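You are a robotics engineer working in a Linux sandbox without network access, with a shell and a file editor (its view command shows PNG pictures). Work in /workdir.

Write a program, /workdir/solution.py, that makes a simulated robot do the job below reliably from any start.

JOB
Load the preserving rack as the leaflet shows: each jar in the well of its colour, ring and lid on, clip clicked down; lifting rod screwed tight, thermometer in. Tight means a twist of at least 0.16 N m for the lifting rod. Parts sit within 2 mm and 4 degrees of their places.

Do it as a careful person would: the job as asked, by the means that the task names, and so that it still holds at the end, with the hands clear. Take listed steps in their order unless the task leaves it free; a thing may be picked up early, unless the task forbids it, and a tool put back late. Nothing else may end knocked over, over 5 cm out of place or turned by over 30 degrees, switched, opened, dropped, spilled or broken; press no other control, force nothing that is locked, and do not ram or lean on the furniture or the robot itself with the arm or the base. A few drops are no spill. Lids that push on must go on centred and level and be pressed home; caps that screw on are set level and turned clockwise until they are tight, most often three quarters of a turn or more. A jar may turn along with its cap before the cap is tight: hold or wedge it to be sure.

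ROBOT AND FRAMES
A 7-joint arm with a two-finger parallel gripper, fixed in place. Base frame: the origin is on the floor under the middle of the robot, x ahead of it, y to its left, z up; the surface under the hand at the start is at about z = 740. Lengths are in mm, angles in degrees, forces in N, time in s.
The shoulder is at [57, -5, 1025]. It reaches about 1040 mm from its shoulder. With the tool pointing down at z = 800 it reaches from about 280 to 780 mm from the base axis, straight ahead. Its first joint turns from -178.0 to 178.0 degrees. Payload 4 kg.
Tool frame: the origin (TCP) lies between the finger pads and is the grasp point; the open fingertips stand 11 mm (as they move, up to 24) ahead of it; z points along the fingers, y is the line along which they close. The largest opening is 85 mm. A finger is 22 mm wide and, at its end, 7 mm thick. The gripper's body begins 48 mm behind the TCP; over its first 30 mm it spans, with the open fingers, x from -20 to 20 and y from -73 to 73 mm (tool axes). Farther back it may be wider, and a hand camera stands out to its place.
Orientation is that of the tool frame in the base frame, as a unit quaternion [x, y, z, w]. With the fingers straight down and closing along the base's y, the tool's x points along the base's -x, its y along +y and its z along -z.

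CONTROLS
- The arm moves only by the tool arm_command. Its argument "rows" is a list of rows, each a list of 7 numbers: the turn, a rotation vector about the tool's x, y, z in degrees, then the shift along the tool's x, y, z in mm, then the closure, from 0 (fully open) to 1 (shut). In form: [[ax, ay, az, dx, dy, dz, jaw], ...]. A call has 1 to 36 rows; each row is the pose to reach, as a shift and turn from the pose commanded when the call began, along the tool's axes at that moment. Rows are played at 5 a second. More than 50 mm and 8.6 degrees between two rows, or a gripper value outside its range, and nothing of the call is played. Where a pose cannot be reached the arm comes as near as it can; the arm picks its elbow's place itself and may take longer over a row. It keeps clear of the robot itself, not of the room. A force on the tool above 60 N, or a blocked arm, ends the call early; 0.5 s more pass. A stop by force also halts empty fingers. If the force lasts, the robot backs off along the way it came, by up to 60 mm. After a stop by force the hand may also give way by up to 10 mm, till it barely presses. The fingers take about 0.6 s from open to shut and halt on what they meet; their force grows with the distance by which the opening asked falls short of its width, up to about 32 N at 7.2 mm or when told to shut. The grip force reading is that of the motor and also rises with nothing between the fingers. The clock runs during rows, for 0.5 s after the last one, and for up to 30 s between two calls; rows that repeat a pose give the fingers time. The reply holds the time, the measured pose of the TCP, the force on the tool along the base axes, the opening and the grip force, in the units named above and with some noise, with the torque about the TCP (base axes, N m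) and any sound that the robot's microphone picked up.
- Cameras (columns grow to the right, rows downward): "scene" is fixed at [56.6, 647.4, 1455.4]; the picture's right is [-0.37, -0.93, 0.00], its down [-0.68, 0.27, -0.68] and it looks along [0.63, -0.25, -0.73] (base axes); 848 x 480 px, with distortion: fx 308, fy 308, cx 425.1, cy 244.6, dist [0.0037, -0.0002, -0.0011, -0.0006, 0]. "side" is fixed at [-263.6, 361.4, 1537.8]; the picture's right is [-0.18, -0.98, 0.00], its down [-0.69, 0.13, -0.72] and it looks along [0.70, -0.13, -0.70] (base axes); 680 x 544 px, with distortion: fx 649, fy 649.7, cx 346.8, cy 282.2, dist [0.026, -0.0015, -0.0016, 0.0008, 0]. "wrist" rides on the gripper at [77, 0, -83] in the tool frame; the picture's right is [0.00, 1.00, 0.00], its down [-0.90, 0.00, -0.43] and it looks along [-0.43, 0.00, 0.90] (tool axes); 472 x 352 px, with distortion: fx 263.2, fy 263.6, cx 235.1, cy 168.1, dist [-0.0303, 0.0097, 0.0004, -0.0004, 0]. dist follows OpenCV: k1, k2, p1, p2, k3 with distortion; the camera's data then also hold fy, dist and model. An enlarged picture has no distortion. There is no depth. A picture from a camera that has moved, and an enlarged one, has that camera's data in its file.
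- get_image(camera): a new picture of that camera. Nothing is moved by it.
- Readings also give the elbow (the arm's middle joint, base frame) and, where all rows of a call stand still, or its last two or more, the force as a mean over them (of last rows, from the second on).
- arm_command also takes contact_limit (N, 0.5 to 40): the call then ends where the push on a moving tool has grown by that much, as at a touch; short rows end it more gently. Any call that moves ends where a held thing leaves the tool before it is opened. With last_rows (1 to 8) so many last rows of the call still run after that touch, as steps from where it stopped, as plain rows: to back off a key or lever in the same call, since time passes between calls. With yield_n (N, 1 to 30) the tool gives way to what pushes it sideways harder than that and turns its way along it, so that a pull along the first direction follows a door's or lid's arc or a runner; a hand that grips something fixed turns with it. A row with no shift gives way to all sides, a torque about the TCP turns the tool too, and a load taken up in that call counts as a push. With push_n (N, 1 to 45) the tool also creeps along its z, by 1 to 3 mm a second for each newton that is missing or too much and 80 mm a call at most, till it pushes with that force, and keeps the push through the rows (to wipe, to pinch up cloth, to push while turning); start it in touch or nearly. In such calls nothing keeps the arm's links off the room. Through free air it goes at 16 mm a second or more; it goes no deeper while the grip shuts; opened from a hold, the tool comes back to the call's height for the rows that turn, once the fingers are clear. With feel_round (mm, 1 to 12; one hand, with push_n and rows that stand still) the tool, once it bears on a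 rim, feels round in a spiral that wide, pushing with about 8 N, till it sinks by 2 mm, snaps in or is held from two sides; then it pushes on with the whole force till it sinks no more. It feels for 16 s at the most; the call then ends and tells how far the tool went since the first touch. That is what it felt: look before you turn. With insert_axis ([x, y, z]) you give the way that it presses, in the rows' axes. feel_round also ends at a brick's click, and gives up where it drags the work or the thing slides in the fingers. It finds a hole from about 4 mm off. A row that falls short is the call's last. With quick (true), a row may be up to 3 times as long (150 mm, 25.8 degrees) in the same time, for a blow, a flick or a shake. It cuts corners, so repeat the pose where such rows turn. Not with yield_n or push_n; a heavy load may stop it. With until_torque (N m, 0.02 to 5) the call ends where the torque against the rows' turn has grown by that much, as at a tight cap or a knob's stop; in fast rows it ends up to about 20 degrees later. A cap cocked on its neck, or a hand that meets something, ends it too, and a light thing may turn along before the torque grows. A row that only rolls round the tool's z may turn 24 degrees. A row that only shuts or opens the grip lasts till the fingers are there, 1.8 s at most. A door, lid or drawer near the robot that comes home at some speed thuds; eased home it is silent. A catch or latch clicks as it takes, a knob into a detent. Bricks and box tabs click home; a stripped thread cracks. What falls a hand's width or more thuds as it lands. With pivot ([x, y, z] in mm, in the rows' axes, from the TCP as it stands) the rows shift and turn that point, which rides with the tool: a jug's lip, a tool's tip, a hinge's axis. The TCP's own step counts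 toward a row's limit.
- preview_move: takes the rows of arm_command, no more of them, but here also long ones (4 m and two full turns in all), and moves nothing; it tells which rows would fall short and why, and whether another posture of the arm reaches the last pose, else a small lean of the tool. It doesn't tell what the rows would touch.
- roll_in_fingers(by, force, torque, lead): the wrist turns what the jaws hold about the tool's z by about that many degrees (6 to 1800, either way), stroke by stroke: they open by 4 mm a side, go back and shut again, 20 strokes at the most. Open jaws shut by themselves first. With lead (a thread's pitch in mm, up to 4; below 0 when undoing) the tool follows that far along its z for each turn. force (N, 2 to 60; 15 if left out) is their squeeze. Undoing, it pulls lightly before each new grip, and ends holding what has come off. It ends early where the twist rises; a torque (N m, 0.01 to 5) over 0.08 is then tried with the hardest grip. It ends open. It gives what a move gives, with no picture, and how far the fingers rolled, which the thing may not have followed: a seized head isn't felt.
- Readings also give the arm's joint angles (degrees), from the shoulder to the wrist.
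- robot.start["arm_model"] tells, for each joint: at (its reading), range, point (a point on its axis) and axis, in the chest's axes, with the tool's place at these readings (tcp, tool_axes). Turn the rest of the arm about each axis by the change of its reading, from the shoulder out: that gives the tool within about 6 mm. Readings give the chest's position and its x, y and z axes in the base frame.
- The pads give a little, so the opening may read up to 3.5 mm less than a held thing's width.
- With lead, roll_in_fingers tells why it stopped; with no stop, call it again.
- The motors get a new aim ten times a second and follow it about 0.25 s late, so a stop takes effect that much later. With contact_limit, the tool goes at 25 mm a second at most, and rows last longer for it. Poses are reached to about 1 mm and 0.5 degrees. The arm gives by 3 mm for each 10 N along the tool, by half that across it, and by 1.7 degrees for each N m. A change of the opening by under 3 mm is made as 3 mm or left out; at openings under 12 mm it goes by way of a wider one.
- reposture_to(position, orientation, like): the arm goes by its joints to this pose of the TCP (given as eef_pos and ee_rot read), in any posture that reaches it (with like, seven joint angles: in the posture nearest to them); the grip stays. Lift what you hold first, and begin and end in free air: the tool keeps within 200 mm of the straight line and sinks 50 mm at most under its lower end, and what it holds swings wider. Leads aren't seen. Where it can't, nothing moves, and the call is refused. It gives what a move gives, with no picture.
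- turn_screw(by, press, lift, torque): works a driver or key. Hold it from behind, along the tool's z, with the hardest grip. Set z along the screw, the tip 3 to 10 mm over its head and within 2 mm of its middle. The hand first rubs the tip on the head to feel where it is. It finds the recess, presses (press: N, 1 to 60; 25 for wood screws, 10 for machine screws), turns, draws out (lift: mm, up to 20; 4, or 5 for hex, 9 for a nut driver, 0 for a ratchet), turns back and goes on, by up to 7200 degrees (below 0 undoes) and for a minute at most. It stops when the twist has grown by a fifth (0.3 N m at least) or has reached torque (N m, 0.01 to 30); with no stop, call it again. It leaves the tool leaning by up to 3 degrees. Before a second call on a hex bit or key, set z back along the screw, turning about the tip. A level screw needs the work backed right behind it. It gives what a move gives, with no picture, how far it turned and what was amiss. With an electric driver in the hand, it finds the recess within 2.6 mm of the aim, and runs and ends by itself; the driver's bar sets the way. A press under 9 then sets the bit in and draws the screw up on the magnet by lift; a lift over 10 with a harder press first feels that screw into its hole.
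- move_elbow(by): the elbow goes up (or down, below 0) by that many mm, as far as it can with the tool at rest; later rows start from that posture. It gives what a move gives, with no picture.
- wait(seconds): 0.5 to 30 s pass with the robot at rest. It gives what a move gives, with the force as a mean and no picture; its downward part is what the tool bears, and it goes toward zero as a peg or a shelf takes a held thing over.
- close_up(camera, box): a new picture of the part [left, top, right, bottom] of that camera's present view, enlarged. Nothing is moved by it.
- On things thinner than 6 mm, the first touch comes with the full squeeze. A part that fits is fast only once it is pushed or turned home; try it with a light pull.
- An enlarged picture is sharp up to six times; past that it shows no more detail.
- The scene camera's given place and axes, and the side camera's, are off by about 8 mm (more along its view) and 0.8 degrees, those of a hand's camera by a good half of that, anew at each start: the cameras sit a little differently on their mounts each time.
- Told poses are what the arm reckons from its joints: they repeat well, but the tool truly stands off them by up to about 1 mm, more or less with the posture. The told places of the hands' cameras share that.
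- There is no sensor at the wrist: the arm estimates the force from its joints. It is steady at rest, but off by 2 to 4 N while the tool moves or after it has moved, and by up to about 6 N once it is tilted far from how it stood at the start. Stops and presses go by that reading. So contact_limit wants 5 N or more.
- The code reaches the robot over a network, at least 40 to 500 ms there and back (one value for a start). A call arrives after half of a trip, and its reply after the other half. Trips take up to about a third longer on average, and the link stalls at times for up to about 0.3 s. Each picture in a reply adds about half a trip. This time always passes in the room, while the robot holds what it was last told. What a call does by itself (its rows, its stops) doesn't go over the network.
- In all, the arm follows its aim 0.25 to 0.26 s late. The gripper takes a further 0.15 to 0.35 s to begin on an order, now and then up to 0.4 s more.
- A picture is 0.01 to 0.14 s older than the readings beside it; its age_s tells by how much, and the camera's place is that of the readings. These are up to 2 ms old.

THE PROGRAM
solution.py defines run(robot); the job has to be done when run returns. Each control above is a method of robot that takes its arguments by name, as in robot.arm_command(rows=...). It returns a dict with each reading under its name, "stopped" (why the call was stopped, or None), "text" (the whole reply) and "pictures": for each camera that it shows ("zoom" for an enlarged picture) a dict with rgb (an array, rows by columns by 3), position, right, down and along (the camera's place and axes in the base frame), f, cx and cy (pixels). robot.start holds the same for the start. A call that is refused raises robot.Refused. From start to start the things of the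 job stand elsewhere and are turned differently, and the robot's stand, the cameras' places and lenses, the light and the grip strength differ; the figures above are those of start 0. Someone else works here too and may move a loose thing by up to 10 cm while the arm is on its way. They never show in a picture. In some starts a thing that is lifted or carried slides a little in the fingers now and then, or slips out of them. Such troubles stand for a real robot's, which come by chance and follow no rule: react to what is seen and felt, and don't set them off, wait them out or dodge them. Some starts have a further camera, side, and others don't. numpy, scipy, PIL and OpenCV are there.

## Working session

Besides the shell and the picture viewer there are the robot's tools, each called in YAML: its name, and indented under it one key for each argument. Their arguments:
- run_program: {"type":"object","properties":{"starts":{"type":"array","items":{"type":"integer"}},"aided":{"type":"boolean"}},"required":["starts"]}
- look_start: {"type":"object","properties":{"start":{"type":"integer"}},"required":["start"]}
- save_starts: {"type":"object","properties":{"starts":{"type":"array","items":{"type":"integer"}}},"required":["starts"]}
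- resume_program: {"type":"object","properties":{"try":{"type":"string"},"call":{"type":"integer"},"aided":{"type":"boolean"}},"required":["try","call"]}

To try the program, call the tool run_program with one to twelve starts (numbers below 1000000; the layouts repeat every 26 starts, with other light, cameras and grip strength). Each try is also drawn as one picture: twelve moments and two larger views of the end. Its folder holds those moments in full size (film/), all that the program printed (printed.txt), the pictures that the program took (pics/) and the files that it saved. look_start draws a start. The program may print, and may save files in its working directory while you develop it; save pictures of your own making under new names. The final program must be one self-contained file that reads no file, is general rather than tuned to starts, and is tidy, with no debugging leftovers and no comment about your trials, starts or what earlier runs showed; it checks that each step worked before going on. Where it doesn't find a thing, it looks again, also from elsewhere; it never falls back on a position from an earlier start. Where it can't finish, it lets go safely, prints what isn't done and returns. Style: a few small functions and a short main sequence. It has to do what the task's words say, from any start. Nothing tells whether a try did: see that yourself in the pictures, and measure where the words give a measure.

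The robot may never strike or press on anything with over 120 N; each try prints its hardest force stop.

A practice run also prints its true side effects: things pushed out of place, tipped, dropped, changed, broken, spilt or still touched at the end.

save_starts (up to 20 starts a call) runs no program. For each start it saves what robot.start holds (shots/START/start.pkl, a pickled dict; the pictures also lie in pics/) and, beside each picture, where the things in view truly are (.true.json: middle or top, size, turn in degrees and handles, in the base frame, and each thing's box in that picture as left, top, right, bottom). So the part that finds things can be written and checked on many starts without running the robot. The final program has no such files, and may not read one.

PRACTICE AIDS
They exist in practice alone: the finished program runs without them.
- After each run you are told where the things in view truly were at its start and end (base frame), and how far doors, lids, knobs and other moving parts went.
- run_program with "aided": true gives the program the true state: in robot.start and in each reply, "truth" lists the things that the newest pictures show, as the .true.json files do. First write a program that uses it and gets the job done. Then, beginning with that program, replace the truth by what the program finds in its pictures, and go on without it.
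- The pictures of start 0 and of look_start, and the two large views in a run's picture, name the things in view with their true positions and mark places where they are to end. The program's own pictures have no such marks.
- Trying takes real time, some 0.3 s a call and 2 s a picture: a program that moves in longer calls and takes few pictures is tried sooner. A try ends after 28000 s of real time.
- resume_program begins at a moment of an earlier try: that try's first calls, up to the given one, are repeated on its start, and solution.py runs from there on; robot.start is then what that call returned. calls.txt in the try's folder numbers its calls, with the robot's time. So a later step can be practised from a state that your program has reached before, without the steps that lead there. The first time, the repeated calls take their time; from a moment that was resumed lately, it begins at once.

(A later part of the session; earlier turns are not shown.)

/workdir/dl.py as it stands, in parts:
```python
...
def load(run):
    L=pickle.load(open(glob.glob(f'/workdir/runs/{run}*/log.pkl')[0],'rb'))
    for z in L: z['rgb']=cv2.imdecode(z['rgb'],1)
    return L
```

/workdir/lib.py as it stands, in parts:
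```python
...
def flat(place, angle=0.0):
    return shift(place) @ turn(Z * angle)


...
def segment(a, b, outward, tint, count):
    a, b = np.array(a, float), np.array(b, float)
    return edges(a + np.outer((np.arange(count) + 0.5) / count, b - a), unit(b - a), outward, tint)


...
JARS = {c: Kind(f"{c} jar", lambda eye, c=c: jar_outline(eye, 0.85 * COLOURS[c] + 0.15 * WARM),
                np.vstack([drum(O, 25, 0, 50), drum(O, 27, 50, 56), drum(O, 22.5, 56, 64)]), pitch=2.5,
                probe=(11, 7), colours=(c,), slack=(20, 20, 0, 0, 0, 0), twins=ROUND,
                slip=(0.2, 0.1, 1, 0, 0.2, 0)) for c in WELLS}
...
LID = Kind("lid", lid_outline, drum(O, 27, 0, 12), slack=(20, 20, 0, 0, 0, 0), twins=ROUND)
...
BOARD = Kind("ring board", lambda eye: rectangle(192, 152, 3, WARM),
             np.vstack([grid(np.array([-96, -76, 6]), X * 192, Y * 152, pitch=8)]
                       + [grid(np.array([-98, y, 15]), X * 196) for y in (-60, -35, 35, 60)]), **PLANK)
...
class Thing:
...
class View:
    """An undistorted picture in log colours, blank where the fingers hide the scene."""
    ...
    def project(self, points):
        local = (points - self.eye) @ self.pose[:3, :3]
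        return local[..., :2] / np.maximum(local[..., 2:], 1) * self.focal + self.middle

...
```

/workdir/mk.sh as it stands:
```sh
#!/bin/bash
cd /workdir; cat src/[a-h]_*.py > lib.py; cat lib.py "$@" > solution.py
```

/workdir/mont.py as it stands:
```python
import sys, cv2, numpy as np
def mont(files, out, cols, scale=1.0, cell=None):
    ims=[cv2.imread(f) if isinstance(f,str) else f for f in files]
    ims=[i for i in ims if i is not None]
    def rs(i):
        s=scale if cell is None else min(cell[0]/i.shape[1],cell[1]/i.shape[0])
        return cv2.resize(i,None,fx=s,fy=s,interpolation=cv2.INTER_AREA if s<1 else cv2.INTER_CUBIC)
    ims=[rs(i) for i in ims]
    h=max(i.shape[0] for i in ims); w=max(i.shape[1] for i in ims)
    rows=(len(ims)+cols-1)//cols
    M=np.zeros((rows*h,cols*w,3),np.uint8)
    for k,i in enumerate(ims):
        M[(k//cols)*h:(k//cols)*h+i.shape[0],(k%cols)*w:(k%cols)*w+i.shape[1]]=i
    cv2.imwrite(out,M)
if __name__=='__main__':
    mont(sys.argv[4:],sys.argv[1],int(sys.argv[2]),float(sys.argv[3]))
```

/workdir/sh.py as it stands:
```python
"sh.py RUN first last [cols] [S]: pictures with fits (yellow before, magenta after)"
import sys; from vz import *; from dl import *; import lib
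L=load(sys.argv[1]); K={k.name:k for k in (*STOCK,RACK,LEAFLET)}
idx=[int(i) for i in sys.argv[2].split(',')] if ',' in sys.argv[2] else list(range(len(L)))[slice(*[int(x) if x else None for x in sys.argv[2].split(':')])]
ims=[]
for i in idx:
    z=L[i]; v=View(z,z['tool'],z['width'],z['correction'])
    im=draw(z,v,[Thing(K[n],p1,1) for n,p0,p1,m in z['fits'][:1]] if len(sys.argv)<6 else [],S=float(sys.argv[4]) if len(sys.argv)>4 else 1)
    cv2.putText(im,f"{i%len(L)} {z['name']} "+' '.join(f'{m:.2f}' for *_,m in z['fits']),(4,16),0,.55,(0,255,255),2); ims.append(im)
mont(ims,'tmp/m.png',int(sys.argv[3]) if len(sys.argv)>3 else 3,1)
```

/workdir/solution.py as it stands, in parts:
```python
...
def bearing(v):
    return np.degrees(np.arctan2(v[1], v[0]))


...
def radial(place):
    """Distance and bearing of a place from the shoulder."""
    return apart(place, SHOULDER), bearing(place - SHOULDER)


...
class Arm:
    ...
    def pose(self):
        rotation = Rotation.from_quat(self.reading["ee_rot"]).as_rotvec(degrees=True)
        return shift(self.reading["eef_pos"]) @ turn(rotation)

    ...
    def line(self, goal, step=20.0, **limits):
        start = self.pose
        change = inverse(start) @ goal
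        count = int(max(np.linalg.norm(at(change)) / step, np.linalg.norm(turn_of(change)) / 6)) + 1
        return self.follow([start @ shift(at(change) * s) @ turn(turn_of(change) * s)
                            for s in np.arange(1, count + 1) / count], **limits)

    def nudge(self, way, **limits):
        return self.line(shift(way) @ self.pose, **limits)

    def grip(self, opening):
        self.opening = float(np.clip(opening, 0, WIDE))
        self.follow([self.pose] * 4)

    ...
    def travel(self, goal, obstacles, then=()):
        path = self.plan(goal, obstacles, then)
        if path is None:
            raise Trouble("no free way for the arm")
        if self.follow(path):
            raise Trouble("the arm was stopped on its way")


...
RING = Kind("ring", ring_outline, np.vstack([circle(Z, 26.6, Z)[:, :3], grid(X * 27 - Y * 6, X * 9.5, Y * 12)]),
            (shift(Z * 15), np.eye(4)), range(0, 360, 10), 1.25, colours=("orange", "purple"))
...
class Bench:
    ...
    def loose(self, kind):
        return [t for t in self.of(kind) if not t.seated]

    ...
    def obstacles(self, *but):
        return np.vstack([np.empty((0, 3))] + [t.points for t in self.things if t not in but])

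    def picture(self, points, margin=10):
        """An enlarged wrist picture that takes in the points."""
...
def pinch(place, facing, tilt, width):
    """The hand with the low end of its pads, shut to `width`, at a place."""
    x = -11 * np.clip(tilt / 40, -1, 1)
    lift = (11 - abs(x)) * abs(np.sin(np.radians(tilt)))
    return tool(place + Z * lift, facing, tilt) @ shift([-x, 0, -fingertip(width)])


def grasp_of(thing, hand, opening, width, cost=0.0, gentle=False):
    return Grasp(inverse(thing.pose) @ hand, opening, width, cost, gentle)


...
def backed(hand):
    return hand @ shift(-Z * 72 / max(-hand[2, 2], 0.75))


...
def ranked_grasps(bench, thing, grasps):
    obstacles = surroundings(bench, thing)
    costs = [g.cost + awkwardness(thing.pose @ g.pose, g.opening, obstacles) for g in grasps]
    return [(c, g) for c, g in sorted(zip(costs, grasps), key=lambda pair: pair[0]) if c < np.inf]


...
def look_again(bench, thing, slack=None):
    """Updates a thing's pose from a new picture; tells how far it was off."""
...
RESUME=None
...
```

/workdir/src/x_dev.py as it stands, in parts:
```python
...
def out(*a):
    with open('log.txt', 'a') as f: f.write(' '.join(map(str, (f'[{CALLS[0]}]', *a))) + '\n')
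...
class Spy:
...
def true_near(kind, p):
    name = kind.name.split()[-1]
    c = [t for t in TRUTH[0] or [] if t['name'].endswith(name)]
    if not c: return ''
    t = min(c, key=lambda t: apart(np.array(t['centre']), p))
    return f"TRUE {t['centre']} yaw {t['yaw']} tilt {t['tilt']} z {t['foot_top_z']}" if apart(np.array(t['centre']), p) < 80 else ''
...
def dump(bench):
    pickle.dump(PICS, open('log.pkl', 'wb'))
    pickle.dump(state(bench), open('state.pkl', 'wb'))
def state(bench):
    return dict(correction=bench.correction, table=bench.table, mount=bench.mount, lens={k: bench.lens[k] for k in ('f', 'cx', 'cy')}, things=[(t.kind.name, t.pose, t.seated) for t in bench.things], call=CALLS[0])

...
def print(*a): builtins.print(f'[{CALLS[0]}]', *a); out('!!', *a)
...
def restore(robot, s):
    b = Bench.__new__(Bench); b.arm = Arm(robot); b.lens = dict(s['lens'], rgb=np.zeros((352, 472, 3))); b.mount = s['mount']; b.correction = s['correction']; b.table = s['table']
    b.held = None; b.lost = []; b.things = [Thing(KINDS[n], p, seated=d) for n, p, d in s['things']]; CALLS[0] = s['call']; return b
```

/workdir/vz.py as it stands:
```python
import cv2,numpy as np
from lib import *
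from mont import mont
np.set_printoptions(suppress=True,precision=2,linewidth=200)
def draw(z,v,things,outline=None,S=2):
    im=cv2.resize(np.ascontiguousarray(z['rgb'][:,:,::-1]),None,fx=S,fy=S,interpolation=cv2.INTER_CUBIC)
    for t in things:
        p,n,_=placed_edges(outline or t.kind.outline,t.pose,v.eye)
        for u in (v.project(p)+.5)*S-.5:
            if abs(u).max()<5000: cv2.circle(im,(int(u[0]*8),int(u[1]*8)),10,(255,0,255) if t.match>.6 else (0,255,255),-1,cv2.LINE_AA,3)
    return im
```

run_program:
  starts: [1,2,3,4,5,6]
  aided: true

```text
start 1: the program ran to its end; ended at 441 s after 320 calls; force stops 0; side effects: pres lid is still touched; picture: runs/025_start1/film.png
truly, at the start (base frame, mm): preserving rack middle [580.0, 70.0, 766.0], turned 178.0 degrees; green baby food jar middle [467.0, 353.0, 772.0], turned 9.0 degrees; rubber sealing ring middle [568.0, 353.0, 756.0], turned 12.0 degrees; glass jar lid middle [419.0, -178.0, 746.0], turned -49.0 degrees; orange baby food jar middle [427.0, 222.0, 772.0], turned 8.0 degrees; rubber sealing ring middle [588.0, 260.0, 756.0], turned 12.0 degrees; glass jar lid middle [513.0, -268.0, 746.0], turned -103.0 degrees; yellow baby food jar middle [346.0, 356.0, 772.0], turned -59.0 degrees; rubber sealing ring middle [652.0, 371.0, 756.0], turned 12.0 degrees; glass jar lid middle [479.0, -84.0, 746.0], turned -90.0 degrees; purple baby food jar middle [393.0, -88.0, 772.0], turned 156.0 degrees; rubber sealing ring middle [672.0, 279.0, 756.0], turned 12.0 degrees; glass jar lid middle [643.0, -411.0, 746.0], turned -28.0 degrees; preserving thermometer middle [641.0, -118.0, 752.0], turned -140.0 degrees; spring clip middle [386.0, 108.0, 748.0], turned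 -62.0 degrees; spring clip middle [719.0, -116.0, 748.0], turned 92.0 degrees
truly, at the end (base frame, mm): preserving rack middle [580.0, 70.0, 766.0], turned 178.0 degrees; green baby food jar middle [629.0, 116.0, 779.0], turned -68.0 degrees; rubber sealing ring middle [568.0, 353.0, 756.0], turned 13.0 degrees; glass jar lid middle [536.0, 119.0, 811.0], turned -7.0 degrees; orange baby food jar middle [535.0, 119.0, 779.0], turned -24.0 degrees; rubber sealing ring middle [536.0, 123.0, 804.0], turned 178.0 degrees; glass jar lid middle [513.0, -268.0, 746.0], turned -103.0 degrees; yellow baby food jar middle [531.0, 25.0, 779.0], turned -135.0 degrees; rubber sealing ring middle [652.0, 372.0, 756.0], turned 13.0 degrees; glass jar lid middle [535.0, 118.0, 824.0], turned -106.0 degrees; purple baby food jar middle [625.0, 22.0, 779.0], turned 169.0 degrees; rubber sealing ring middle [673.0, 279.0, 756.0], turned 13.0 degrees; glass jar lid middle [643.0, -411.0, 746.0], turned -28.0 degrees; preserving thermometer middle [641.0, -118.0, 752.0], turned -140.0 degrees; spring clip middle [386.0, 108.0, 748.0], turned -62.0 degrees; spring clip middle [719.0, -116.0, 748.0], turned 92.0 degrees
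[213] seat_lid: the lid does not sit right
[228] seat_lid: the lid does not go on
[251] seat_lid: the lid does not go on
[274] seat_lid: the lid does not go on
[297] seat_lid: the lid does not go on
[320] seat_lid: the lid does not go on
[320] TROUBLE gave up

start 2: the program ran to its end; ended at 576 s after 464 calls; force stops 0; side effects: none; picture: runs/025_start2/film.png
truly, at the start (base frame, mm): preserving rack middle [481.0, 263.0, 766.0], turned -46.0 degrees; green baby food jar middle [301.0, 217.0, 772.0], turned 169.0 degrees; rubber sealing ring middle [327.0, 526.0, 756.0], turned 27.0 degrees; glass jar lid middle [710.0, 104.0, 746.0], turned -72.0 degrees; orange baby food jar middle [176.0, 388.0, 772.0], turned -86.0 degrees; rubber sealing ring middle [369.0, 441.0, 756.0], turned 27.0 degrees; glass jar lid middle [621.0, 48.0, 746.0], turned 45.0 degrees; yellow baby food jar middle [215.0, 592.0, 772.0], turned 10.0 degrees; rubber sealing ring middle [404.0, 565.0, 756.0], turned 27.0 degrees; glass jar lid middle [568.0, 109.0, 746.0], turned -146.0 degrees; purple baby food jar middle [253.0, 318.0, 772.0], turned -134.0 degrees; rubber sealing ring middle [446.0, 480.0, 756.0], turned 27.0 degrees; glass jar lid middle [400.0, 113.0, 746.0], turned -110.0 degrees; preserving thermometer middle [781.0, 25.0, 752.0], turned 155.0 degrees; spring clip middle [880.0, 287.0, 748.0], turned -52.0 degrees; spring clip middle [676.0, -24.0, 748.0], turned -105.0 degrees
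truly, at the end (base frame, mm): preserving rack middle [481.0, 263.0, 766.0], turned -46.0 degrees; green baby food jar middle [301.0, 217.0, 772.0], turned 169.0 degrees; rubber sealing ring middle [327.0, 526.0, 756.0], turned 27.0 degrees; glass jar lid middle [710.0, 104.0, 746.0], turned -72.0 degrees; orange baby food jar middle [176.0, 388.0, 772.0], turned -86.0 degrees; rubber sealing ring middle [369.0, 441.0, 756.0], turned 27.0 degrees; glass jar lid middle [621.0, 48.0, 746.0], turned 45.0 degrees; yellow baby food jar middle [215.0, 592.0, 772.0], turned 10.0 degrees; rubber sealing ring middle [404.0, 565.0, 756.0], turned 27.0 degrees; glass jar lid middle [568.0, 109.0, 746.0], turned -146.0 degrees; purple baby food jar middle [253.0, 318.0, 772.0], turned -134.0 degrees; rubber sealing ring middle [446.0, 480.0, 756.0], turned 27.0 degrees; glass jar lid middle [400.0, 113.0, 746.0], turned -110.0 degrees; preserving thermometer middle [781.0, 25.0, 752.0], turned 155.0 degrees; spring clip middle [880.0, 287.0, 748.0], turned -52.0 degrees; spring clip middle [676.0, -24.0, 748.0], turned -105.0 degrees
[154] seat_jar: no purple jar was found
[216] seat_jar: no purple jar was found
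[278] seat_jar: no purple jar was found
[340] seat_jar: no purple jar was found
[402] seat_jar: no purple jar was found
[464] seat_jar: no purple jar was found
[464] TROUBLE gave up

start 3: the program ran to its end; ended at 451 s after 387 calls; force stops 0; side effects: none; picture: runs/025_start3/film.png
truly, at the start (base frame, mm): preserving rack middle [601.0, 247.0, 766.0], turned -45.0 degrees; green baby food jar middle [278.0, 500.0, 772.0], turned -107.0 degrees; rubber sealing ring middle [451.0, 475.0, 756.0], turned 44.0 degrees; glass jar lid middle [435.0, 164.0, 746.0], turned -132.0 degrees; orange baby food jar middle [333.0, 271.0, 772.0], turned -33.0 degrees; rubber sealing ring middle [517.0, 406.0, 756.0], turned 44.0 degrees; glass jar lid middle [743.0, -121.0, 746.0], turned 74.0 degrees; yellow baby food jar middle [238.0, 407.0, 772.0], turned -94.0 degrees; rubber sealing ring middle [513.0, 534.0, 756.0], turned 44.0 degrees; glass jar lid middle [579.0, -27.0, 746.0], turned -29.0 degrees; purple baby food jar middle [432.0, 378.0, 772.0], turned -136.0 degrees; rubber sealing ring middle [579.0, 466.0, 756.0], turned 44.0 degrees; glass jar lid middle [828.0, -50.0, 746.0], turned 97.0 degrees; preserving thermometer middle [765.0, 60.0, 752.0], turned -107.0 degrees; spring clip middle [785.0, 206.0, 748.0], turned 125.0 degrees; spring clip middle [501.0, 97.0, 748.0], turned 2.0 degrees
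truly, at the end (base frame, mm): preserving rack middle [601.0, 247.0, 766.0], turned -45.0 degrees; green baby food jar middle [535.0, 247.0, 779.0], turned -152.0 degrees; rubber sealing ring middle [531.0, 243.0, 804.0], turned -44.0 degrees; glass jar lid middle [603.0, 182.0, 811.0], turned -131.0 degrees; orange baby food jar middle [602.0, 182.0, 779.0], turned -78.0 degrees; rubber sealing ring middle [598.0, 177.0, 804.0], turned -44.0 degrees; glass jar lid middle [743.0, -121.0, 746.0], turned 74.0 degrees; yellow baby food jar middle [668.0, 247.0, 779.0], turned -79.0 degrees; rubber sealing ring middle [606.0, 318.0, 804.0], turned 135.0 degrees; glass jar lid middle [579.0, -27.0, 746.0], turned -29.0 degrees; purple baby food jar middle [602.0, 314.0, 779.0], turned -151.0 degrees; rubber sealing ring middle [590.0, 475.0, 756.0], turned 43.0 degrees; glass jar lid middle [828.0, -50.0, 746.0], turned 97.0 degrees; preserving thermometer middle [765.0, 60.0, 752.0], turned -107.0 degrees; spring clip middle [785.0, 206.0, 748.0], turned 125.0 degrees; spring clip middle [501.0, 97.0, 748.0], turned 2.0 degrees
[228] seat_ring: the ring is not where it was
[377] seat_ring: no ring can be taken
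[379] seat_ring: no ring can be taken
[381] seat_ring: no ring can be taken
[383] seat_ring: no ring can be taken
[385] seat_ring: no ring can be taken
[387] seat_ring: no ring can be taken
[387] TROUBLE gave up

start 4: the program ran to its end; ended at 321 s after 217 calls; force stops 0; side effects: pres rest is still touched; picture: runs/025_start4/film.png
truly, at the start (base frame, mm): preserving rack middle [530.0, 247.0, 766.0], turned -45.0 degrees; green baby food jar middle [337.0, 200.0, 772.0], turned 13.0 degrees; rubber sealing ring middle [389.0, 486.0, 756.0], turned 44.0 degrees; glass jar lid middle [670.0, 60.0, 746.0], turned -119.0 degrees; orange baby food jar middle [294.0, 351.0, 772.0], turned 77.0 degrees; rubber sealing ring middle [455.0, 417.0, 756.0], turned 44.0 degrees; glass jar lid middle [577.0, -110.0, 746.0], turned -109.0 degrees; yellow baby food jar middle [187.0, 517.0, 772.0], turned 160.0 degrees; rubber sealing ring middle [451.0, 545.0, 756.0], turned 44.0 degrees; glass jar lid middle [570.0, 41.0, 746.0], turned 119.0 degrees; purple baby food jar middle [300.0, 537.0, 772.0], turned -131.0 degrees; rubber sealing ring middle [517.0, 477.0, 756.0], turned 44.0 degrees; glass jar lid middle [691.0, -47.0, 746.0], turned 152.0 degrees; preserving thermometer middle [636.0, 127.0, 752.0], turned 133.0 degrees; spring clip middle [742.0, 96.0, 748.0], turned -34.0 degrees; spring clip middle [739.0, 234.0, 748.0], turned 161.0 degrees
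truly, at the end (base frame, mm): preserving rack middle [530.0, 247.0, 766.0], turned -45.0 degrees; green baby food jar middle [464.0, 247.0, 779.0], turned -1.0 degrees; rubber sealing ring middle [373.0, 485.0, 756.0], turned 34.0 degrees; glass jar lid middle [670.0, 60.0, 746.0], turned -119.0 degrees; orange baby food jar middle [530.0, 181.0, 779.0], turned 17.0 degrees; rubber sealing ring middle [448.0, 419.0, 754.0], turned -45.0 degrees; glass jar lid middle [577.0, -110.0, 746.0], turned -109.0 degrees; yellow baby food jar middle [597.0, 247.0, 779.0], turned 160.0 degrees; rubber sealing ring middle [444.0, 534.0, 756.0], turned 34.0 degrees; glass jar lid middle [570.0, 41.0, 746.0], turned 119.0 degrees; purple baby food jar middle [531.0, 314.0, 779.0], turned -176.0 degrees; rubber sealing ring middle [497.0, 456.0, 756.0], turned 35.0 degrees; glass jar lid middle [691.0, -47.0, 746.0], turned 152.0 degrees; preserving thermometer middle [636.0, 127.0, 752.0], turned 133.0 degrees; spring clip middle [742.0, 96.0, 748.0], turned -34.0 degrees; spring clip middle [739.0, 234.0, 748.0], turned 161.0 degrees
[177] seat_ring: the hand met something at the ring
[185] seat_ring: the hand met something at the ring
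[193] seat_ring: the hand met something at the ring
[201] seat_ring: the hand met something at the ring
[209] seat_ring: the hand met something at the ring
[217] seat_ring: the hand met something at the ring
[217] TROUBLE gave up

start 5: the program ran to its end; ended at 1300 s after 733 calls; force stops 0; side effects: none; picture: runs/025_start5/film.png
truly, at the start (base frame, mm): preserving rack middle [495.0, 283.0, 766.0], turned -45.0 degrees; green baby food jar middle [212.0, 411.0, 772.0], turned -54.0 degrees; rubber sealing ring middle [311.0, 509.0, 756.0], turned 53.0 degrees; glass jar lid middle [529.0, -2.0, 746.0], turned -165.0 degrees; orange baby food jar middle [287.0, 356.0, 772.0], turned -48.0 degrees; rubber sealing ring middle [387.0, 453.0, 756.0], turned 53.0 degrees; glass jar lid middle [648.0, -111.0, 746.0], turned -66.0 degrees; yellow baby food jar middle [336.0, 224.0, 772.0], turned 39.0 degrees; rubber sealing ring middle [362.0, 578.0, 756.0], turned 53.0 degrees; glass jar lid middle [570.0, 92.0, 746.0], turned 136.0 degrees; purple baby food jar middle [171.0, 489.0, 772.0], turned 44.0 degrees; rubber sealing ring middle [439.0, 522.0, 756.0], turned 53.0 degrees; glass jar lid middle [781.0, 49.0, 746.0], turned -47.0 degrees; preserving thermometer middle [922.0, 98.0, 752.0], turned 2.0 degrees; spring clip middle [461.0, 79.0, 748.0], turned -88.0 degrees; spring clip middle [842.0, 283.0, 748.0], turned -53.0 degrees
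truly, at the end (base frame, mm): preserving rack middle [495.0, 283.0, 766.0], turned -45.0 degrees; green baby food jar middle [427.0, 283.0, 779.0], turned -99.0 degrees; rubber sealing ring middle [423.0, 279.0, 804.0], turned -45.0 degrees; glass jar lid middle [494.0, 218.0, 811.0], turned -133.0 degrees; orange baby food jar middle [495.0, 217.0, 779.0], turned -91.0 degrees; rubber sealing ring middle [491.0, 213.0, 804.0], turned -43.0 degrees; glass jar lid middle [494.0, 350.0, 811.0], turned -8.0 degrees; yellow baby food jar middle [562.0, 284.0, 779.0], turned 70.0 degrees; rubber sealing ring middle [566.0, 288.0, 804.0], turned 136.0 degrees; glass jar lid middle [428.0, 283.0, 811.0], turned -180.0 degrees; purple baby food jar middle [495.0, 350.0, 779.0], turned -2.0 degrees; rubber sealing ring middle [498.0, 353.0, 804.0], turned 136.0 degrees; glass jar lid middle [562.0, 284.0, 811.0], turned -16.0 degrees; preserving thermometer middle [558.0, 345.0, 803.0], turned -147.0 degrees; spring clip middle [427.0, 283.0, 810.0], turned 134.0 degrees; spring clip middle [495.0, 217.0, 810.0], turned -45.0 degrees
[257] seat_ring: the ring did not come up
[390] seat_lid: the lid does not go on
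[414] seat_lid: the lid does not go on
[438] seat_lid: the lid does not go on
[462] seat_lid: the lid does not go on

start 6: the program ran to its end; ended at 702 s after 533 calls; force stops 0; side effects: pres lid is still touched; picture: runs/025_start6/film.png
truly, at the start (base frame, mm): preserving rack middle [601.0, 318.0, 766.0], turned -45.0 degrees; green baby food jar middle [306.0, 393.0, 772.0], turned 56.0 degrees; rubber sealing ring middle [416.0, 540.0, 756.0], turned 39.0 degrees; glass jar lid middle [669.0, -20.0, 746.0], turned 46.0 degrees; orange baby food jar middle [420.0, 400.0, 772.0], turned 37.0 degrees; rubber sealing ring middle [475.0, 466.0, 756.0], turned 39.0 degrees; glass jar lid middle [774.0, 33.0, 746.0], turned -39.0 degrees; yellow baby food jar middle [238.0, 513.0, 772.0], turned -117.0 degrees; rubber sealing ring middle [483.0, 594.0, 756.0], turned 39.0 degrees; glass jar lid middle [758.0, 146.0, 746.0], turned -63.0 degrees; purple baby food jar middle [405.0, 273.0, 772.0], turned -78.0 degrees; rubber sealing ring middle [542.0, 520.0, 756.0], turned 39.0 degrees; glass jar lid middle [484.0, 199.0, 746.0], turned 169.0 degrees; preserving thermometer middle [912.0, 85.0, 752.0], turned 33.0 degrees; spring clip middle [827.0, 80.0, 748.0], turned -40.0 degrees; spring clip middle [637.0, 157.0, 748.0], turned 30.0 degrees
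truly, at the end (base frame, mm): preserving rack middle [601.0, 318.0, 766.0], turned -45.0 degrees; green baby food jar middle [534.0, 318.0, 779.0], turned 26.0 degrees; rubber sealing ring middle [530.0, 315.0, 804.0], turned -45.0 degrees; glass jar lid middle [533.0, 318.0, 811.0], turned 75.0 degrees; orange baby food jar middle [601.0, 252.0, 779.0], turned 6.0 degrees; rubber sealing ring middle [598.0, 249.0, 804.0], turned -46.0 degrees; glass jar lid middle [665.0, 317.0, 892.0], turned -9.0 degrees; yellow baby food jar middle [668.0, 319.0, 779.0], turned -118.0 degrees; rubber sealing ring middle [672.0, 323.0, 804.0], turned 134.0 degrees; glass jar lid middle [602.0, 385.0, 811.0], turned -48.0 degrees; purple baby food jar middle [602.0, 385.0, 779.0], turned -94.0 degrees; rubber sealing ring middle [606.0, 389.0, 804.0], turned 135.0 degrees; glass jar lid middle [601.0, 253.0, 811.0], turned 169.0 degrees; preserving thermometer middle [912.0, 85.0, 752.0], turned 33.0 degrees; spring clip middle [827.0, 80.0, 748.0], turned -40.0 degrees; spring clip middle [601.0, 252.0, 810.0], turned -45.0 degrees
[82] survey: the rack was not seen clearly
[400] seat_ring: the ring is not where it was
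[423] seat_ring: the ring is not where it was
[528] seat_lid: the lid does not go on
[529] seat_lid: no way to bring the lid to its place
[530] seat_lid: no way to bring the lid to its place
[531] seat_lid: no way to bring the lid to its place
[532] seat_lid: no way to bring the lid to its place
[533] seat_lid: no way to bring the lid to its place
[533] TROUBLE gave up
```

```bash
cd /workdir; grep -H -E '^\[[0-9]+\] real' runs/025*/log.txt
```

```text
runs/025_start1/log.txt:[320] real 282.191388130188
runs/025_start2/log.txt:[464] real 287.1522991657257
runs/025_start3/log.txt:[387] real 285.7331528663635
runs/025_start4/log.txt:[217] real 225.31640553474426
runs/025_start5/log.txt:[733] real 756.8424048423767
runs/025_start6/log.txt:[533] real 400.9566955566406
```

```bash
cd /workdir; cat > lg.sh <<'E'
#!/bin/bash
# lg.sh RUN from to
awk -v a=$2 -v b=$3 '{n=substr($1,2)+0; if(n>=a&&n<=b)print}' /workdir/runs/$1*/log.txt | sed -E 's/stopped in row/row/; s/   +/ /g; s/\[ +/[/g; s/  +/ /g; s/look_again/look/; s/ t [0-9]+$//; s/-0\. /0 /g; s/\. / /g; s/\.\]/]/g' | cut -c1-${4:-170}
E
chmod +x lg.sh; ./lg.sh 025_start1 196 214; ./lg.sh 025_start2 0 100 100| head -12;  ./lg.sh 025_start3 222 240; ./lg.sh 025_start3 370 378; ./lg.sh 025_start4 158 178; ./lg.sh 025_start5 243 262;  ./lg.sh 025_start5 378 391;
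```

```text
[197] look #48 lid m 0.97 d [-0.3 -0.5 0 ] [0 0 0] [419.4 -177.5 740 ] yaw 0.0 tilt 0.0 TRUE [419.0, -178.0, 746.0] yaw -49.0 tilt 0 z [740.0, 752.0]
[197] look #48 lid m 0.88 d [0.1 0.1 0 ] [0 0 0] [419.5 -177.4 740 ] yaw 0.0 tilt 0.0 
[202] width 53.6
[205] regauge #49 lid m 0.85 d [-0.5 -0.4 1 ] [-0.3 1 0 ] [532.3 119.9 848.8] yaw 43.5 tilt 1.2 TRUE [533.0, 120.0, 856.0] yaw -5.0 tilt 0 z [850.0, 862.0]
[208] arm_ [535.7, 120.2, 828.7] F [-1.4, 2.6, 1.2] w 53.6 row 1: TOUCH 
[208] lower [491 14 829 0 1 29] err [-0.2 0.8 -0.5] [-0.2 0.2 0.1]
[213] look #50 lid m 0.68 d [1.7 0.7 -1.5] [3.7 -5 0 ] [535.8 121.2 803.5] yaw 43.1 tilt 6.2 TRUE [536.0, 119.0, 811.0] yaw -6.0 tilt 0 z [805.0, 817.0]
[213] !! seat_lid: the lid does not sit right
[1] repo [371.6, 325.1, 1029.6] F [1.7, 1.6, -1.4] w 85.2 [46.6, 20.3, 1.1, 84.6, -0.6, 75.1, 0.8]
[94] correction [1.2 -0.6 -1.4] [0.31, -0.05, -0.22]
[94] rack [480.4 263.9 740 ] yaw 43.9 tilt 0.0 m 0.83 v3 TRUE [481.0, 263.0, 766.0]
[94] leaflet [640.9 465.3 740 ] yaw 46.0 tilt 0.0 m 1.00 v3 
[94] ring board [385.8 504.7 740 ] yaw 116.6 tilt 0.0 m 0.96 v5 
[94] stand [809.5 188.1 740 ] yaw 135.0 tilt 0.0 m 1.00 v5 
[94] green jar [300.2 217.7 740 ] yaw 0.0 tilt 0.0 m 1.00 v1 TRUE [301.0, 217.0, 772.0]
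[94] orange jar [175.5 388.6 740 ] yaw 0.0 tilt 0.0 m 0.89 v4 TRUE [176.0, 388.0, 772.0]
[94] yellow jar [214.1 592.2 740 ] yaw 0.0 tilt 0.0 m 0.94 v5 TRUE [215.0, 592.0, 772.0]
[94] lifting rod [614.5 177 756.6] yaw -134.5 tilt 84.5 m 0.95 v4 
[94] thermometer [801.6 70.8 762.3] yaw 65.3 tilt 79.3 m 0.84 v5 TRUE [781.0, 25.0, 752.0] 
[94] ring [400.8 570.7 755 ] yaw -63.1 tilt 0.0 m 0.93 v5 TRUE [404.0, 565.0, 756.0]
[222] arm_ [525.2, 373.9, 781.7] F [-0.1, 0.9, 2.9] w 8.6 row 6: the held thing left the tool 
[225] take ring polar [573 42 772 0 0 0] open 19 cost 0.0
[228] look #61 ring m 0.00 d [-2 -0.2 0 ] [0 0 0] [514.5 412.2 755 ] yaw -137.4 tilt 0.0 TRUE [517.0, 408.0, 756.0] yaw 28.0 tilt 0 z [755.0, 757.0]
[228] !! seat_ring: the ring is not where it was
[230] repo [393.6, 302.0, 1030.3] F [-1.0, 1.1, 0.1] w 18.7 [41.4, 20.4, -1.1, 84.3, 0.6, 75.4, -0.3]
[236] found ring [('[514.9 412.7 755 ] yaw -61.6 tilt 0.0', np.float64(0.97))]
[236] take ring polar [606 39 779 0 0 80] open 19 cost 0.0
[239] look #64 ring m 0.90 d [0.4 0 0 ] [0 0 -0.5] [515.1 412.3 755 ] yaw -62.1 tilt 0.0 TRUE [517.0, 408.0, 756.0] yaw 28.0 tilt 0 z [755.0, 757.0]
[239] look #64 ring m 0.85 d [-0.1 0 0 ] [0 0 0] [515 412.5 755 ] yaw -62.1 tilt 0.0 
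[371] regauge #84 ring m 0.73 d [0.6 -0.1 -1.6] [0.1 1.1 -0.3] [601.6 312.6 849.1] yaw 45.3 tilt 1.2 TRUE [606.0, 316.0, 848.0] yaw 136.0 tilt 1 z [847.0, 850.0]
[377] look #85 ring m 0.91 d [0 0 1.1] [1.3 0 -0.1] [601.9 314.1 806 ] yaw 45.3 tilt 1.1 TRUE [606.0, 318.0, 804.0] yaw 135.0 tilt 0 z [803.0, 805.0]
[377] STEP 9 seat_ring yellow
[377] !! seat_ring: no ring can be taken
[159] STEP 4 seat_ring orange
[159] take ring polar [575 43 779 0 0 91] open 19 cost 0.0
[162] look #42 ring m 0.75 d [0.8 0.1 0 ] [0 0 -0.5] [452.7 421.1 755 ] yaw -46.7 tilt 0.0 TRUE [455.0, 417.0, 756.0] yaw 44.0 tilt 0 z [755.0, 757.0]
[162] look #42 ring m 0.77 d [-0.4 0 0 ] [0 0 0.1] [452.4 421.4 755 ] yaw -46.6 tilt 0.0 
[167] width 12.0
[171] take ring polar [537 47 772 0 0 -3] open 19 cost 0.0
[174] look #43 ring m 0.74 d [-1.4 -1.3 0 ] [0 0 1.8] [452.2 423.5 755 ] yaw -134.4 tilt 0.0 TRUE [448.0, 419.0, 754.0] yaw -45.0 tilt 13 z [745.0, 763.0]
[177] arm_ [424.8, 396.4, 780.2] F [-0.4, -0.5, 0.2] w 18.8 row 1: TOUCH 
[177] !! seat_ring: the hand met something at the ring
[245] arm_ [495.8, 216.0, 844.9] F [-1.8, -3.3, 23.8] w 16.0 heard: snap 
[249] STEP 7 seat_ring green
[249] take ring polar [563 60 779 0 0 82] open 19 cost 0.0
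[252] look #55 ring m 0.91 d [0.6 -0.6 0 ] [0 0 0.6] [306.9 512.8 755 ] yaw -36.9 tilt 0.0 TRUE [311.0, 509.0, 756.0] yaw 53.0 tilt 0 z [755.0, 757.0]
[252] look #55 ring m 0.76 d [-0.2 0.3 0 ] [0 0 -0.5] [306.9 513.2 755 ] yaw -37.4 tilt 0.0 
[257] arm_ [337.9, 490.0, 781.2] F [-0.1, 0.9, 0.1] w 9.3 row 1: the held thing left the tool 
[257] !! seat_ring: the ring did not come up
[261] regauge #56 ring m 0.09 d [6.2 0.1 7.4] [-0.1 -14.1 0.2] [305.1 515.9 783.4] yaw -37.7 tilt 14.1 TRUE [311.0, 510.0, 756.0] yaw 53.0 tilt 0 z [755.0, 757.0]
[379] look #72 lid m 0.83 d [0 -0.5 0 ] [0 0 0] [648.1 -110.6 740 ] yaw 0.0 tilt 0.0 TRUE [648.0, -111.0, 746.0] yaw -66.0 tilt 0 z [740.0, 752.0]
[379] look #72 lid m 0.90 d [0 0.2 0 ] [0 0 0] [648 -110.4 740 ] yaw 0.0 tilt 0.0 
[384] width 53.8
[387] regauge #73 lid m 0.74 d [4.8 -0.3 -2.9] [0.2 -2.2 -0.1] [497.2 352.7 852.6] yaw 60.3 tilt 2.0 TRUE [494.0, 350.0, 856.0] yaw -6.0 tilt 0 z [850.0, 862.0]
[390] arm_ [491.9, 346.3, 830.6] F [0.9, -0.9, 0.3] w 53.8 row 1: TOUCH 
[390] lower [553 39 825 0 -2 6] err [0.4 0.1 5.9] [0 0.5 -0.1]
[390] !! seat_lid: the lid does not go on
```

```bash
cd /workdir; cat > src/x_t.py <<'E'
def run(robot):
    global VERBOSE
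    bench = restore(Spy(robot), RESUME); arm = bench.arm
    try:
        ring = min(bench.loose(RING), key=lambda t: radial(t.place)[0])
        gs = [grasp_of(ring, pinch(ring.place - Z * 3, bearing(ring.pose[:3, 0]) + b, 0, 53), 64, 53) for b in (0, 180)]
        g = ranked_grasps(bench, ring, gs)[0][1]
        arm.opening = 64; arm.travel(backed(ring.pose @ g.pose), bench.obstacles()); look_again(bench, ring)
        VERBOSE = True
        arm.line(ring.pose @ g.pose, contact_limit=8)
        for w in (51.5, 48, 44, 0):
            arm.grip(w); out(w, arm.reading['gripper_force']); bench.picture(ring.points)
            arm.nudge(Z * 15); bench.picture(ring.points + Z * 15); out(true_near(RING, ring.place)); arm.nudge(-Z * 15); arm.grip(60)
    except Exception: out(traceback.format_exc())
    dump(bench)
E
cat > xp.py <<'E'
import sys,os,pickle,glob,base64
os.system('./mk.sh src/x_dev.py src/x_t.py')
d=glob.glob(f'runs/{sys.argv[1]}*')[0]; s=pickle.load(open(d+'/states.pkl','rb'))[int(sys.argv[2])]
open('solution.py','a').write(f"import base64\nRESUME=pickle.loads(base64.b64decode({base64.b64encode(pickle.dumps(s))}))\n"); print(d,s['call'])
E
python xp.py 025_start4 4
```

```text
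runs/025_start4 159
```

resume_program:
  try: "025_start4"
  call: 159
  aided: true

```text
start 4: the program ran to its end; ended at 276 s after 28 calls; force stops 0; side effects: pres ring is still touched; picture: runs/026_start4/film.png
truly, at the start (base frame, mm): preserving rack middle [530.0, 247.0, 766.0], turned -45.0 degrees; green baby food jar middle [337.0, 200.0, 772.0], turned 13.0 degrees; rubber sealing ring middle [389.0, 486.0, 756.0], turned 44.0 degrees; glass jar lid middle [670.0, 60.0, 746.0], turned -119.0 degrees; orange baby food jar middle [294.0, 351.0, 772.0], turned 77.0 degrees; rubber sealing ring middle [455.0, 417.0, 756.0], turned 44.0 degrees; glass jar lid middle [577.0, -110.0, 746.0], turned -109.0 degrees; yellow baby food jar middle [187.0, 517.0, 772.0], turned 160.0 degrees; rubber sealing ring middle [451.0, 545.0, 756.0], turned 44.0 degrees; glass jar lid middle [570.0, 41.0, 746.0], turned 119.0 degrees; purple baby food jar middle [300.0, 537.0, 772.0], turned -131.0 degrees; rubber sealing ring middle [517.0, 477.0, 756.0], turned 44.0 degrees; glass jar lid middle [691.0, -47.0, 746.0], turned 152.0 degrees; preserving thermometer middle [636.0, 127.0, 752.0], turned 133.0 degrees; spring clip middle [742.0, 96.0, 748.0], turned -34.0 degrees; spring clip middle [739.0, 234.0, 748.0], turned 161.0 degrees
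truly, at the end (base frame, mm): preserving rack middle [530.0, 247.0, 766.0], turned -45.0 degrees; green baby food jar middle [464.0, 247.0, 779.0], turned -1.0 degrees; rubber sealing ring middle [390.0, 485.0, 756.0], turned 43.0 degrees; glass jar lid middle [670.0, 60.0, 746.0], turned -119.0 degrees; orange baby food jar middle [530.0, 181.0, 779.0], turned 17.0 degrees; rubber sealing ring middle [456.0, 415.0, 756.0], turned 43.0 degrees; glass jar lid middle [577.0, -110.0, 746.0], turned -109.0 degrees; yellow baby food jar middle [597.0, 247.0, 779.0], turned 160.0 degrees; rubber sealing ring middle [453.0, 545.0, 756.0], turned 43.0 degrees; glass jar lid middle [570.0, 41.0, 746.0], turned 119.0 degrees; purple baby food jar middle [531.0, 314.0, 779.0], turned -176.0 degrees; rubber sealing ring middle [518.0, 476.0, 756.0], turned 43.0 degrees; glass jar lid middle [691.0, -47.0, 746.0], turned 152.0 degrees; preserving thermometer middle [636.0, 127.0, 752.0], turned 133.0 degrees; spring clip middle [742.0, 96.0, 748.0], turned -34.0 degrees; spring clip middle [739.0, 234.0, 748.0], turned 161.0 degrees
```

```bash
cd /workdir; ./lg.sh 026 0 999; python sh.py 026 1: 4 0.8
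```

```text
[162] look #0 ring m 0.75 d [0.2 -0.4 0 ] [0 0 -0.5] [452 421.2 755 ] yaw -46.7 tilt 0.0 TRUE [455.0, 417.0, 756.0] yaw 44.0 tilt 0 z [755.0, 757.0]
[163] arm_ [452.4, 421.3, 772.4] F [-0.3, 0.8, -0.2] w 64.0 
[164] arm_ [452.4, 421.3, 772.5] F [-0.3, 0.7, -0.2] w 52.4 
[164] 51.5 0.0
[166] arm_ [453.0, 421.2, 788.1] F [-0.2, 1.3, -0.5] w 52.4 
[167] TRUE [456.0, 417.0, 756.0] yaw 43.0 tilt 0 z [755.0, 758.0]
[168] arm_ [452.0, 421.6, 772.3] F [-0.2, 0.7, -0.4] w 52.4 
[169] arm_ [452.2, 421.7, 772.6] F [-0.2, 0.6, -0.3] w 60.4 
[170] arm_ [452.2, 421.6, 772.6] F [-0.1, 0.8, -0.2] w 48.8 
[170] 48 0.5
[172] arm_ [452.5, 421.3, 787.8] F [0.6, -0.6, -0.9] w 48.4 
[173] TRUE [456.0, 417.0, 756.0] yaw 43.0 tilt 0 z [755.0, 757.0]
[174] arm_ [453.1, 422.0, 779.4] F [-0.3, -2.3, 11.0] w 49.2 
[175] arm_ [452.9, 422.0, 779.8] F [0.5, -0.1, -0.5] w 60.4 
[176] arm_ [453.1, 421.9, 780.5] F [0.8, 0.2, 1.3] w 44.4 
[176] 44 0.1
[178] arm_ [452.3, 421.0, 787.6] F [0.6, 0.3, -1.0] w 44.4 
[179] TRUE [456.0, 417.0, 756.0] yaw 43.0 tilt 0 z [755.0, 757.0]
[180] arm_ [453.1, 422.1, 780.2] F [-0.7, -2.5, 11.1] w 45.2 
[181] arm_ [452.8, 422.1, 780.6] F [0.6, 0.6, -1.3] w 60.4 
[182] arm_ [452.7, 422.0, 780.5] F [-0.1, 0.6, -0.8] w 0.0 
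[182] 0 28.2
[184] arm_ [452.8, 421.5, 788.0] F [-0.1, 0.3, -1.4] w 0.0 
[185] TRUE [456.0, 416.0, 756.0] yaw 43.0 tilt 0 z [755.0, 757.0]
[186] arm_ [452.1, 422.1, 774.4] F [0.6, 0.2, 1.1] w 0.0 
[187] arm_ [452.6, 422.0, 775.6] F [-0.3, 0.4, 3.1] w 61.2 
```

View /workdir/tmp/m.png

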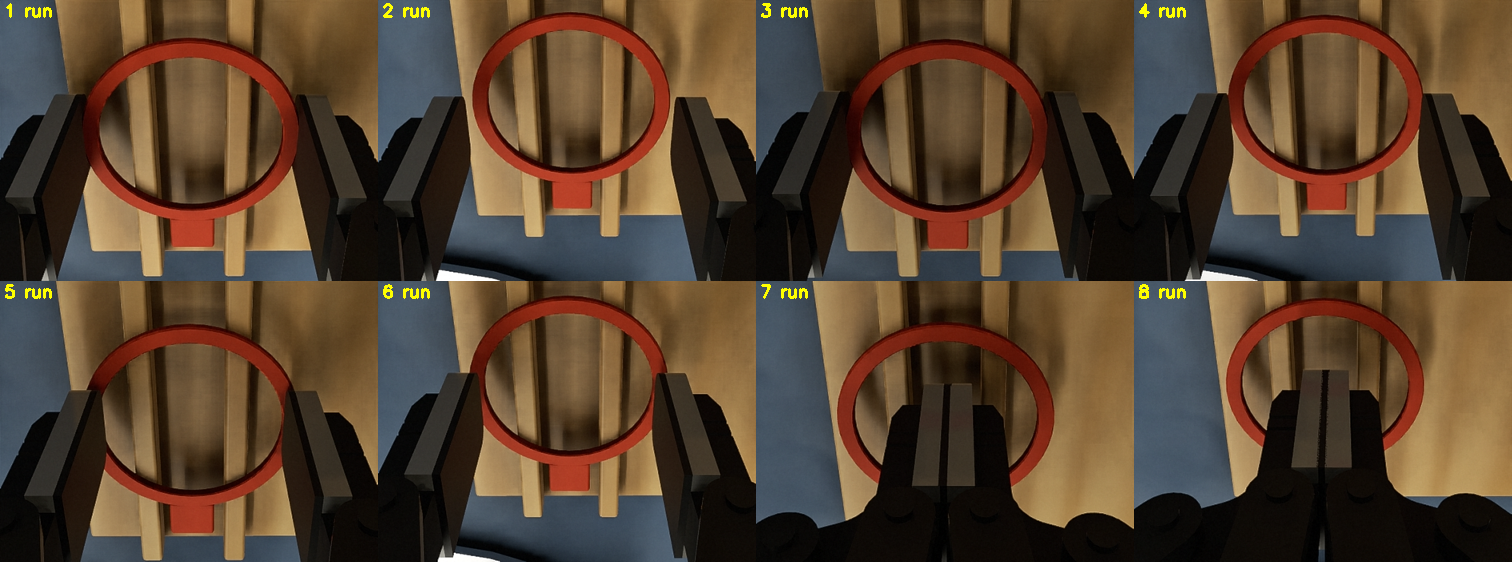

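```bash
cd /workdir; cat > t6.py <<'E'
from vz import *; from dl import *; import lib
ims=[]
for r,idx in (('025_start1',(49,50)),('025_start5',(73,)),('025_start4',(43,))):
    L=load(r)
    for i in idx:
        z=L[i]; v=View(z,z['tool'],z['width'],z['correction']); n,p0,p1,m=z['fits'][0]
        ims.append(draw(z,v,[Thing(LID if n=='lid' else RING,p0,0),Thing(LID if n=='lid' else RING,p1,1)],S=1.5)[:,70:640])
L=load('026'); z=L[0]; v=View(z,z['tool'],z['width'],z['correction']); S=pickle.load(open(glob.glob('runs/025_start4/state.pkl')[0],'rb'))
B=[p for n,p,_ in S['things'] if n=='ring board'][0]
z=L[2]; v=View(z,z['tool'],z['width'],z['correction'])
o=lambda e:np.vstack([segment((-98,y+d,15),(98,y+d,15),Y,Z,49) for y in (-60,-35,35,60) for d in (-2.75,2.75)]+[segment((x,-70,15),(x,70,15),Y,Z,70) for x in (98,-98)])
ims.append(draw(z,v,[Thing(BOARD,B)],o,S=1.5)[:,70:640])
L=load('025_start2'); C=L[-1]['correction']
for z in L[:30]:
    v=View(z,z['tool'],z['width'],C); u=v.project(np.array([253,318,770.]))
    if 40<u[0]<430 and 40<u[1]<310: last=(z,v,u)
z,v,u=last; im=draw(z,v,[Thing(JARS['purple'],flat([252.5,318.5,740]))],S=5); x,y=np.int32(u*5); ims.append(im[max(y-260,0):y+260,max(x-280,0):x+280])
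mont(ims,'tmp/m.png',3,.85)
E
python t6.py
```

```text
(no output)
```

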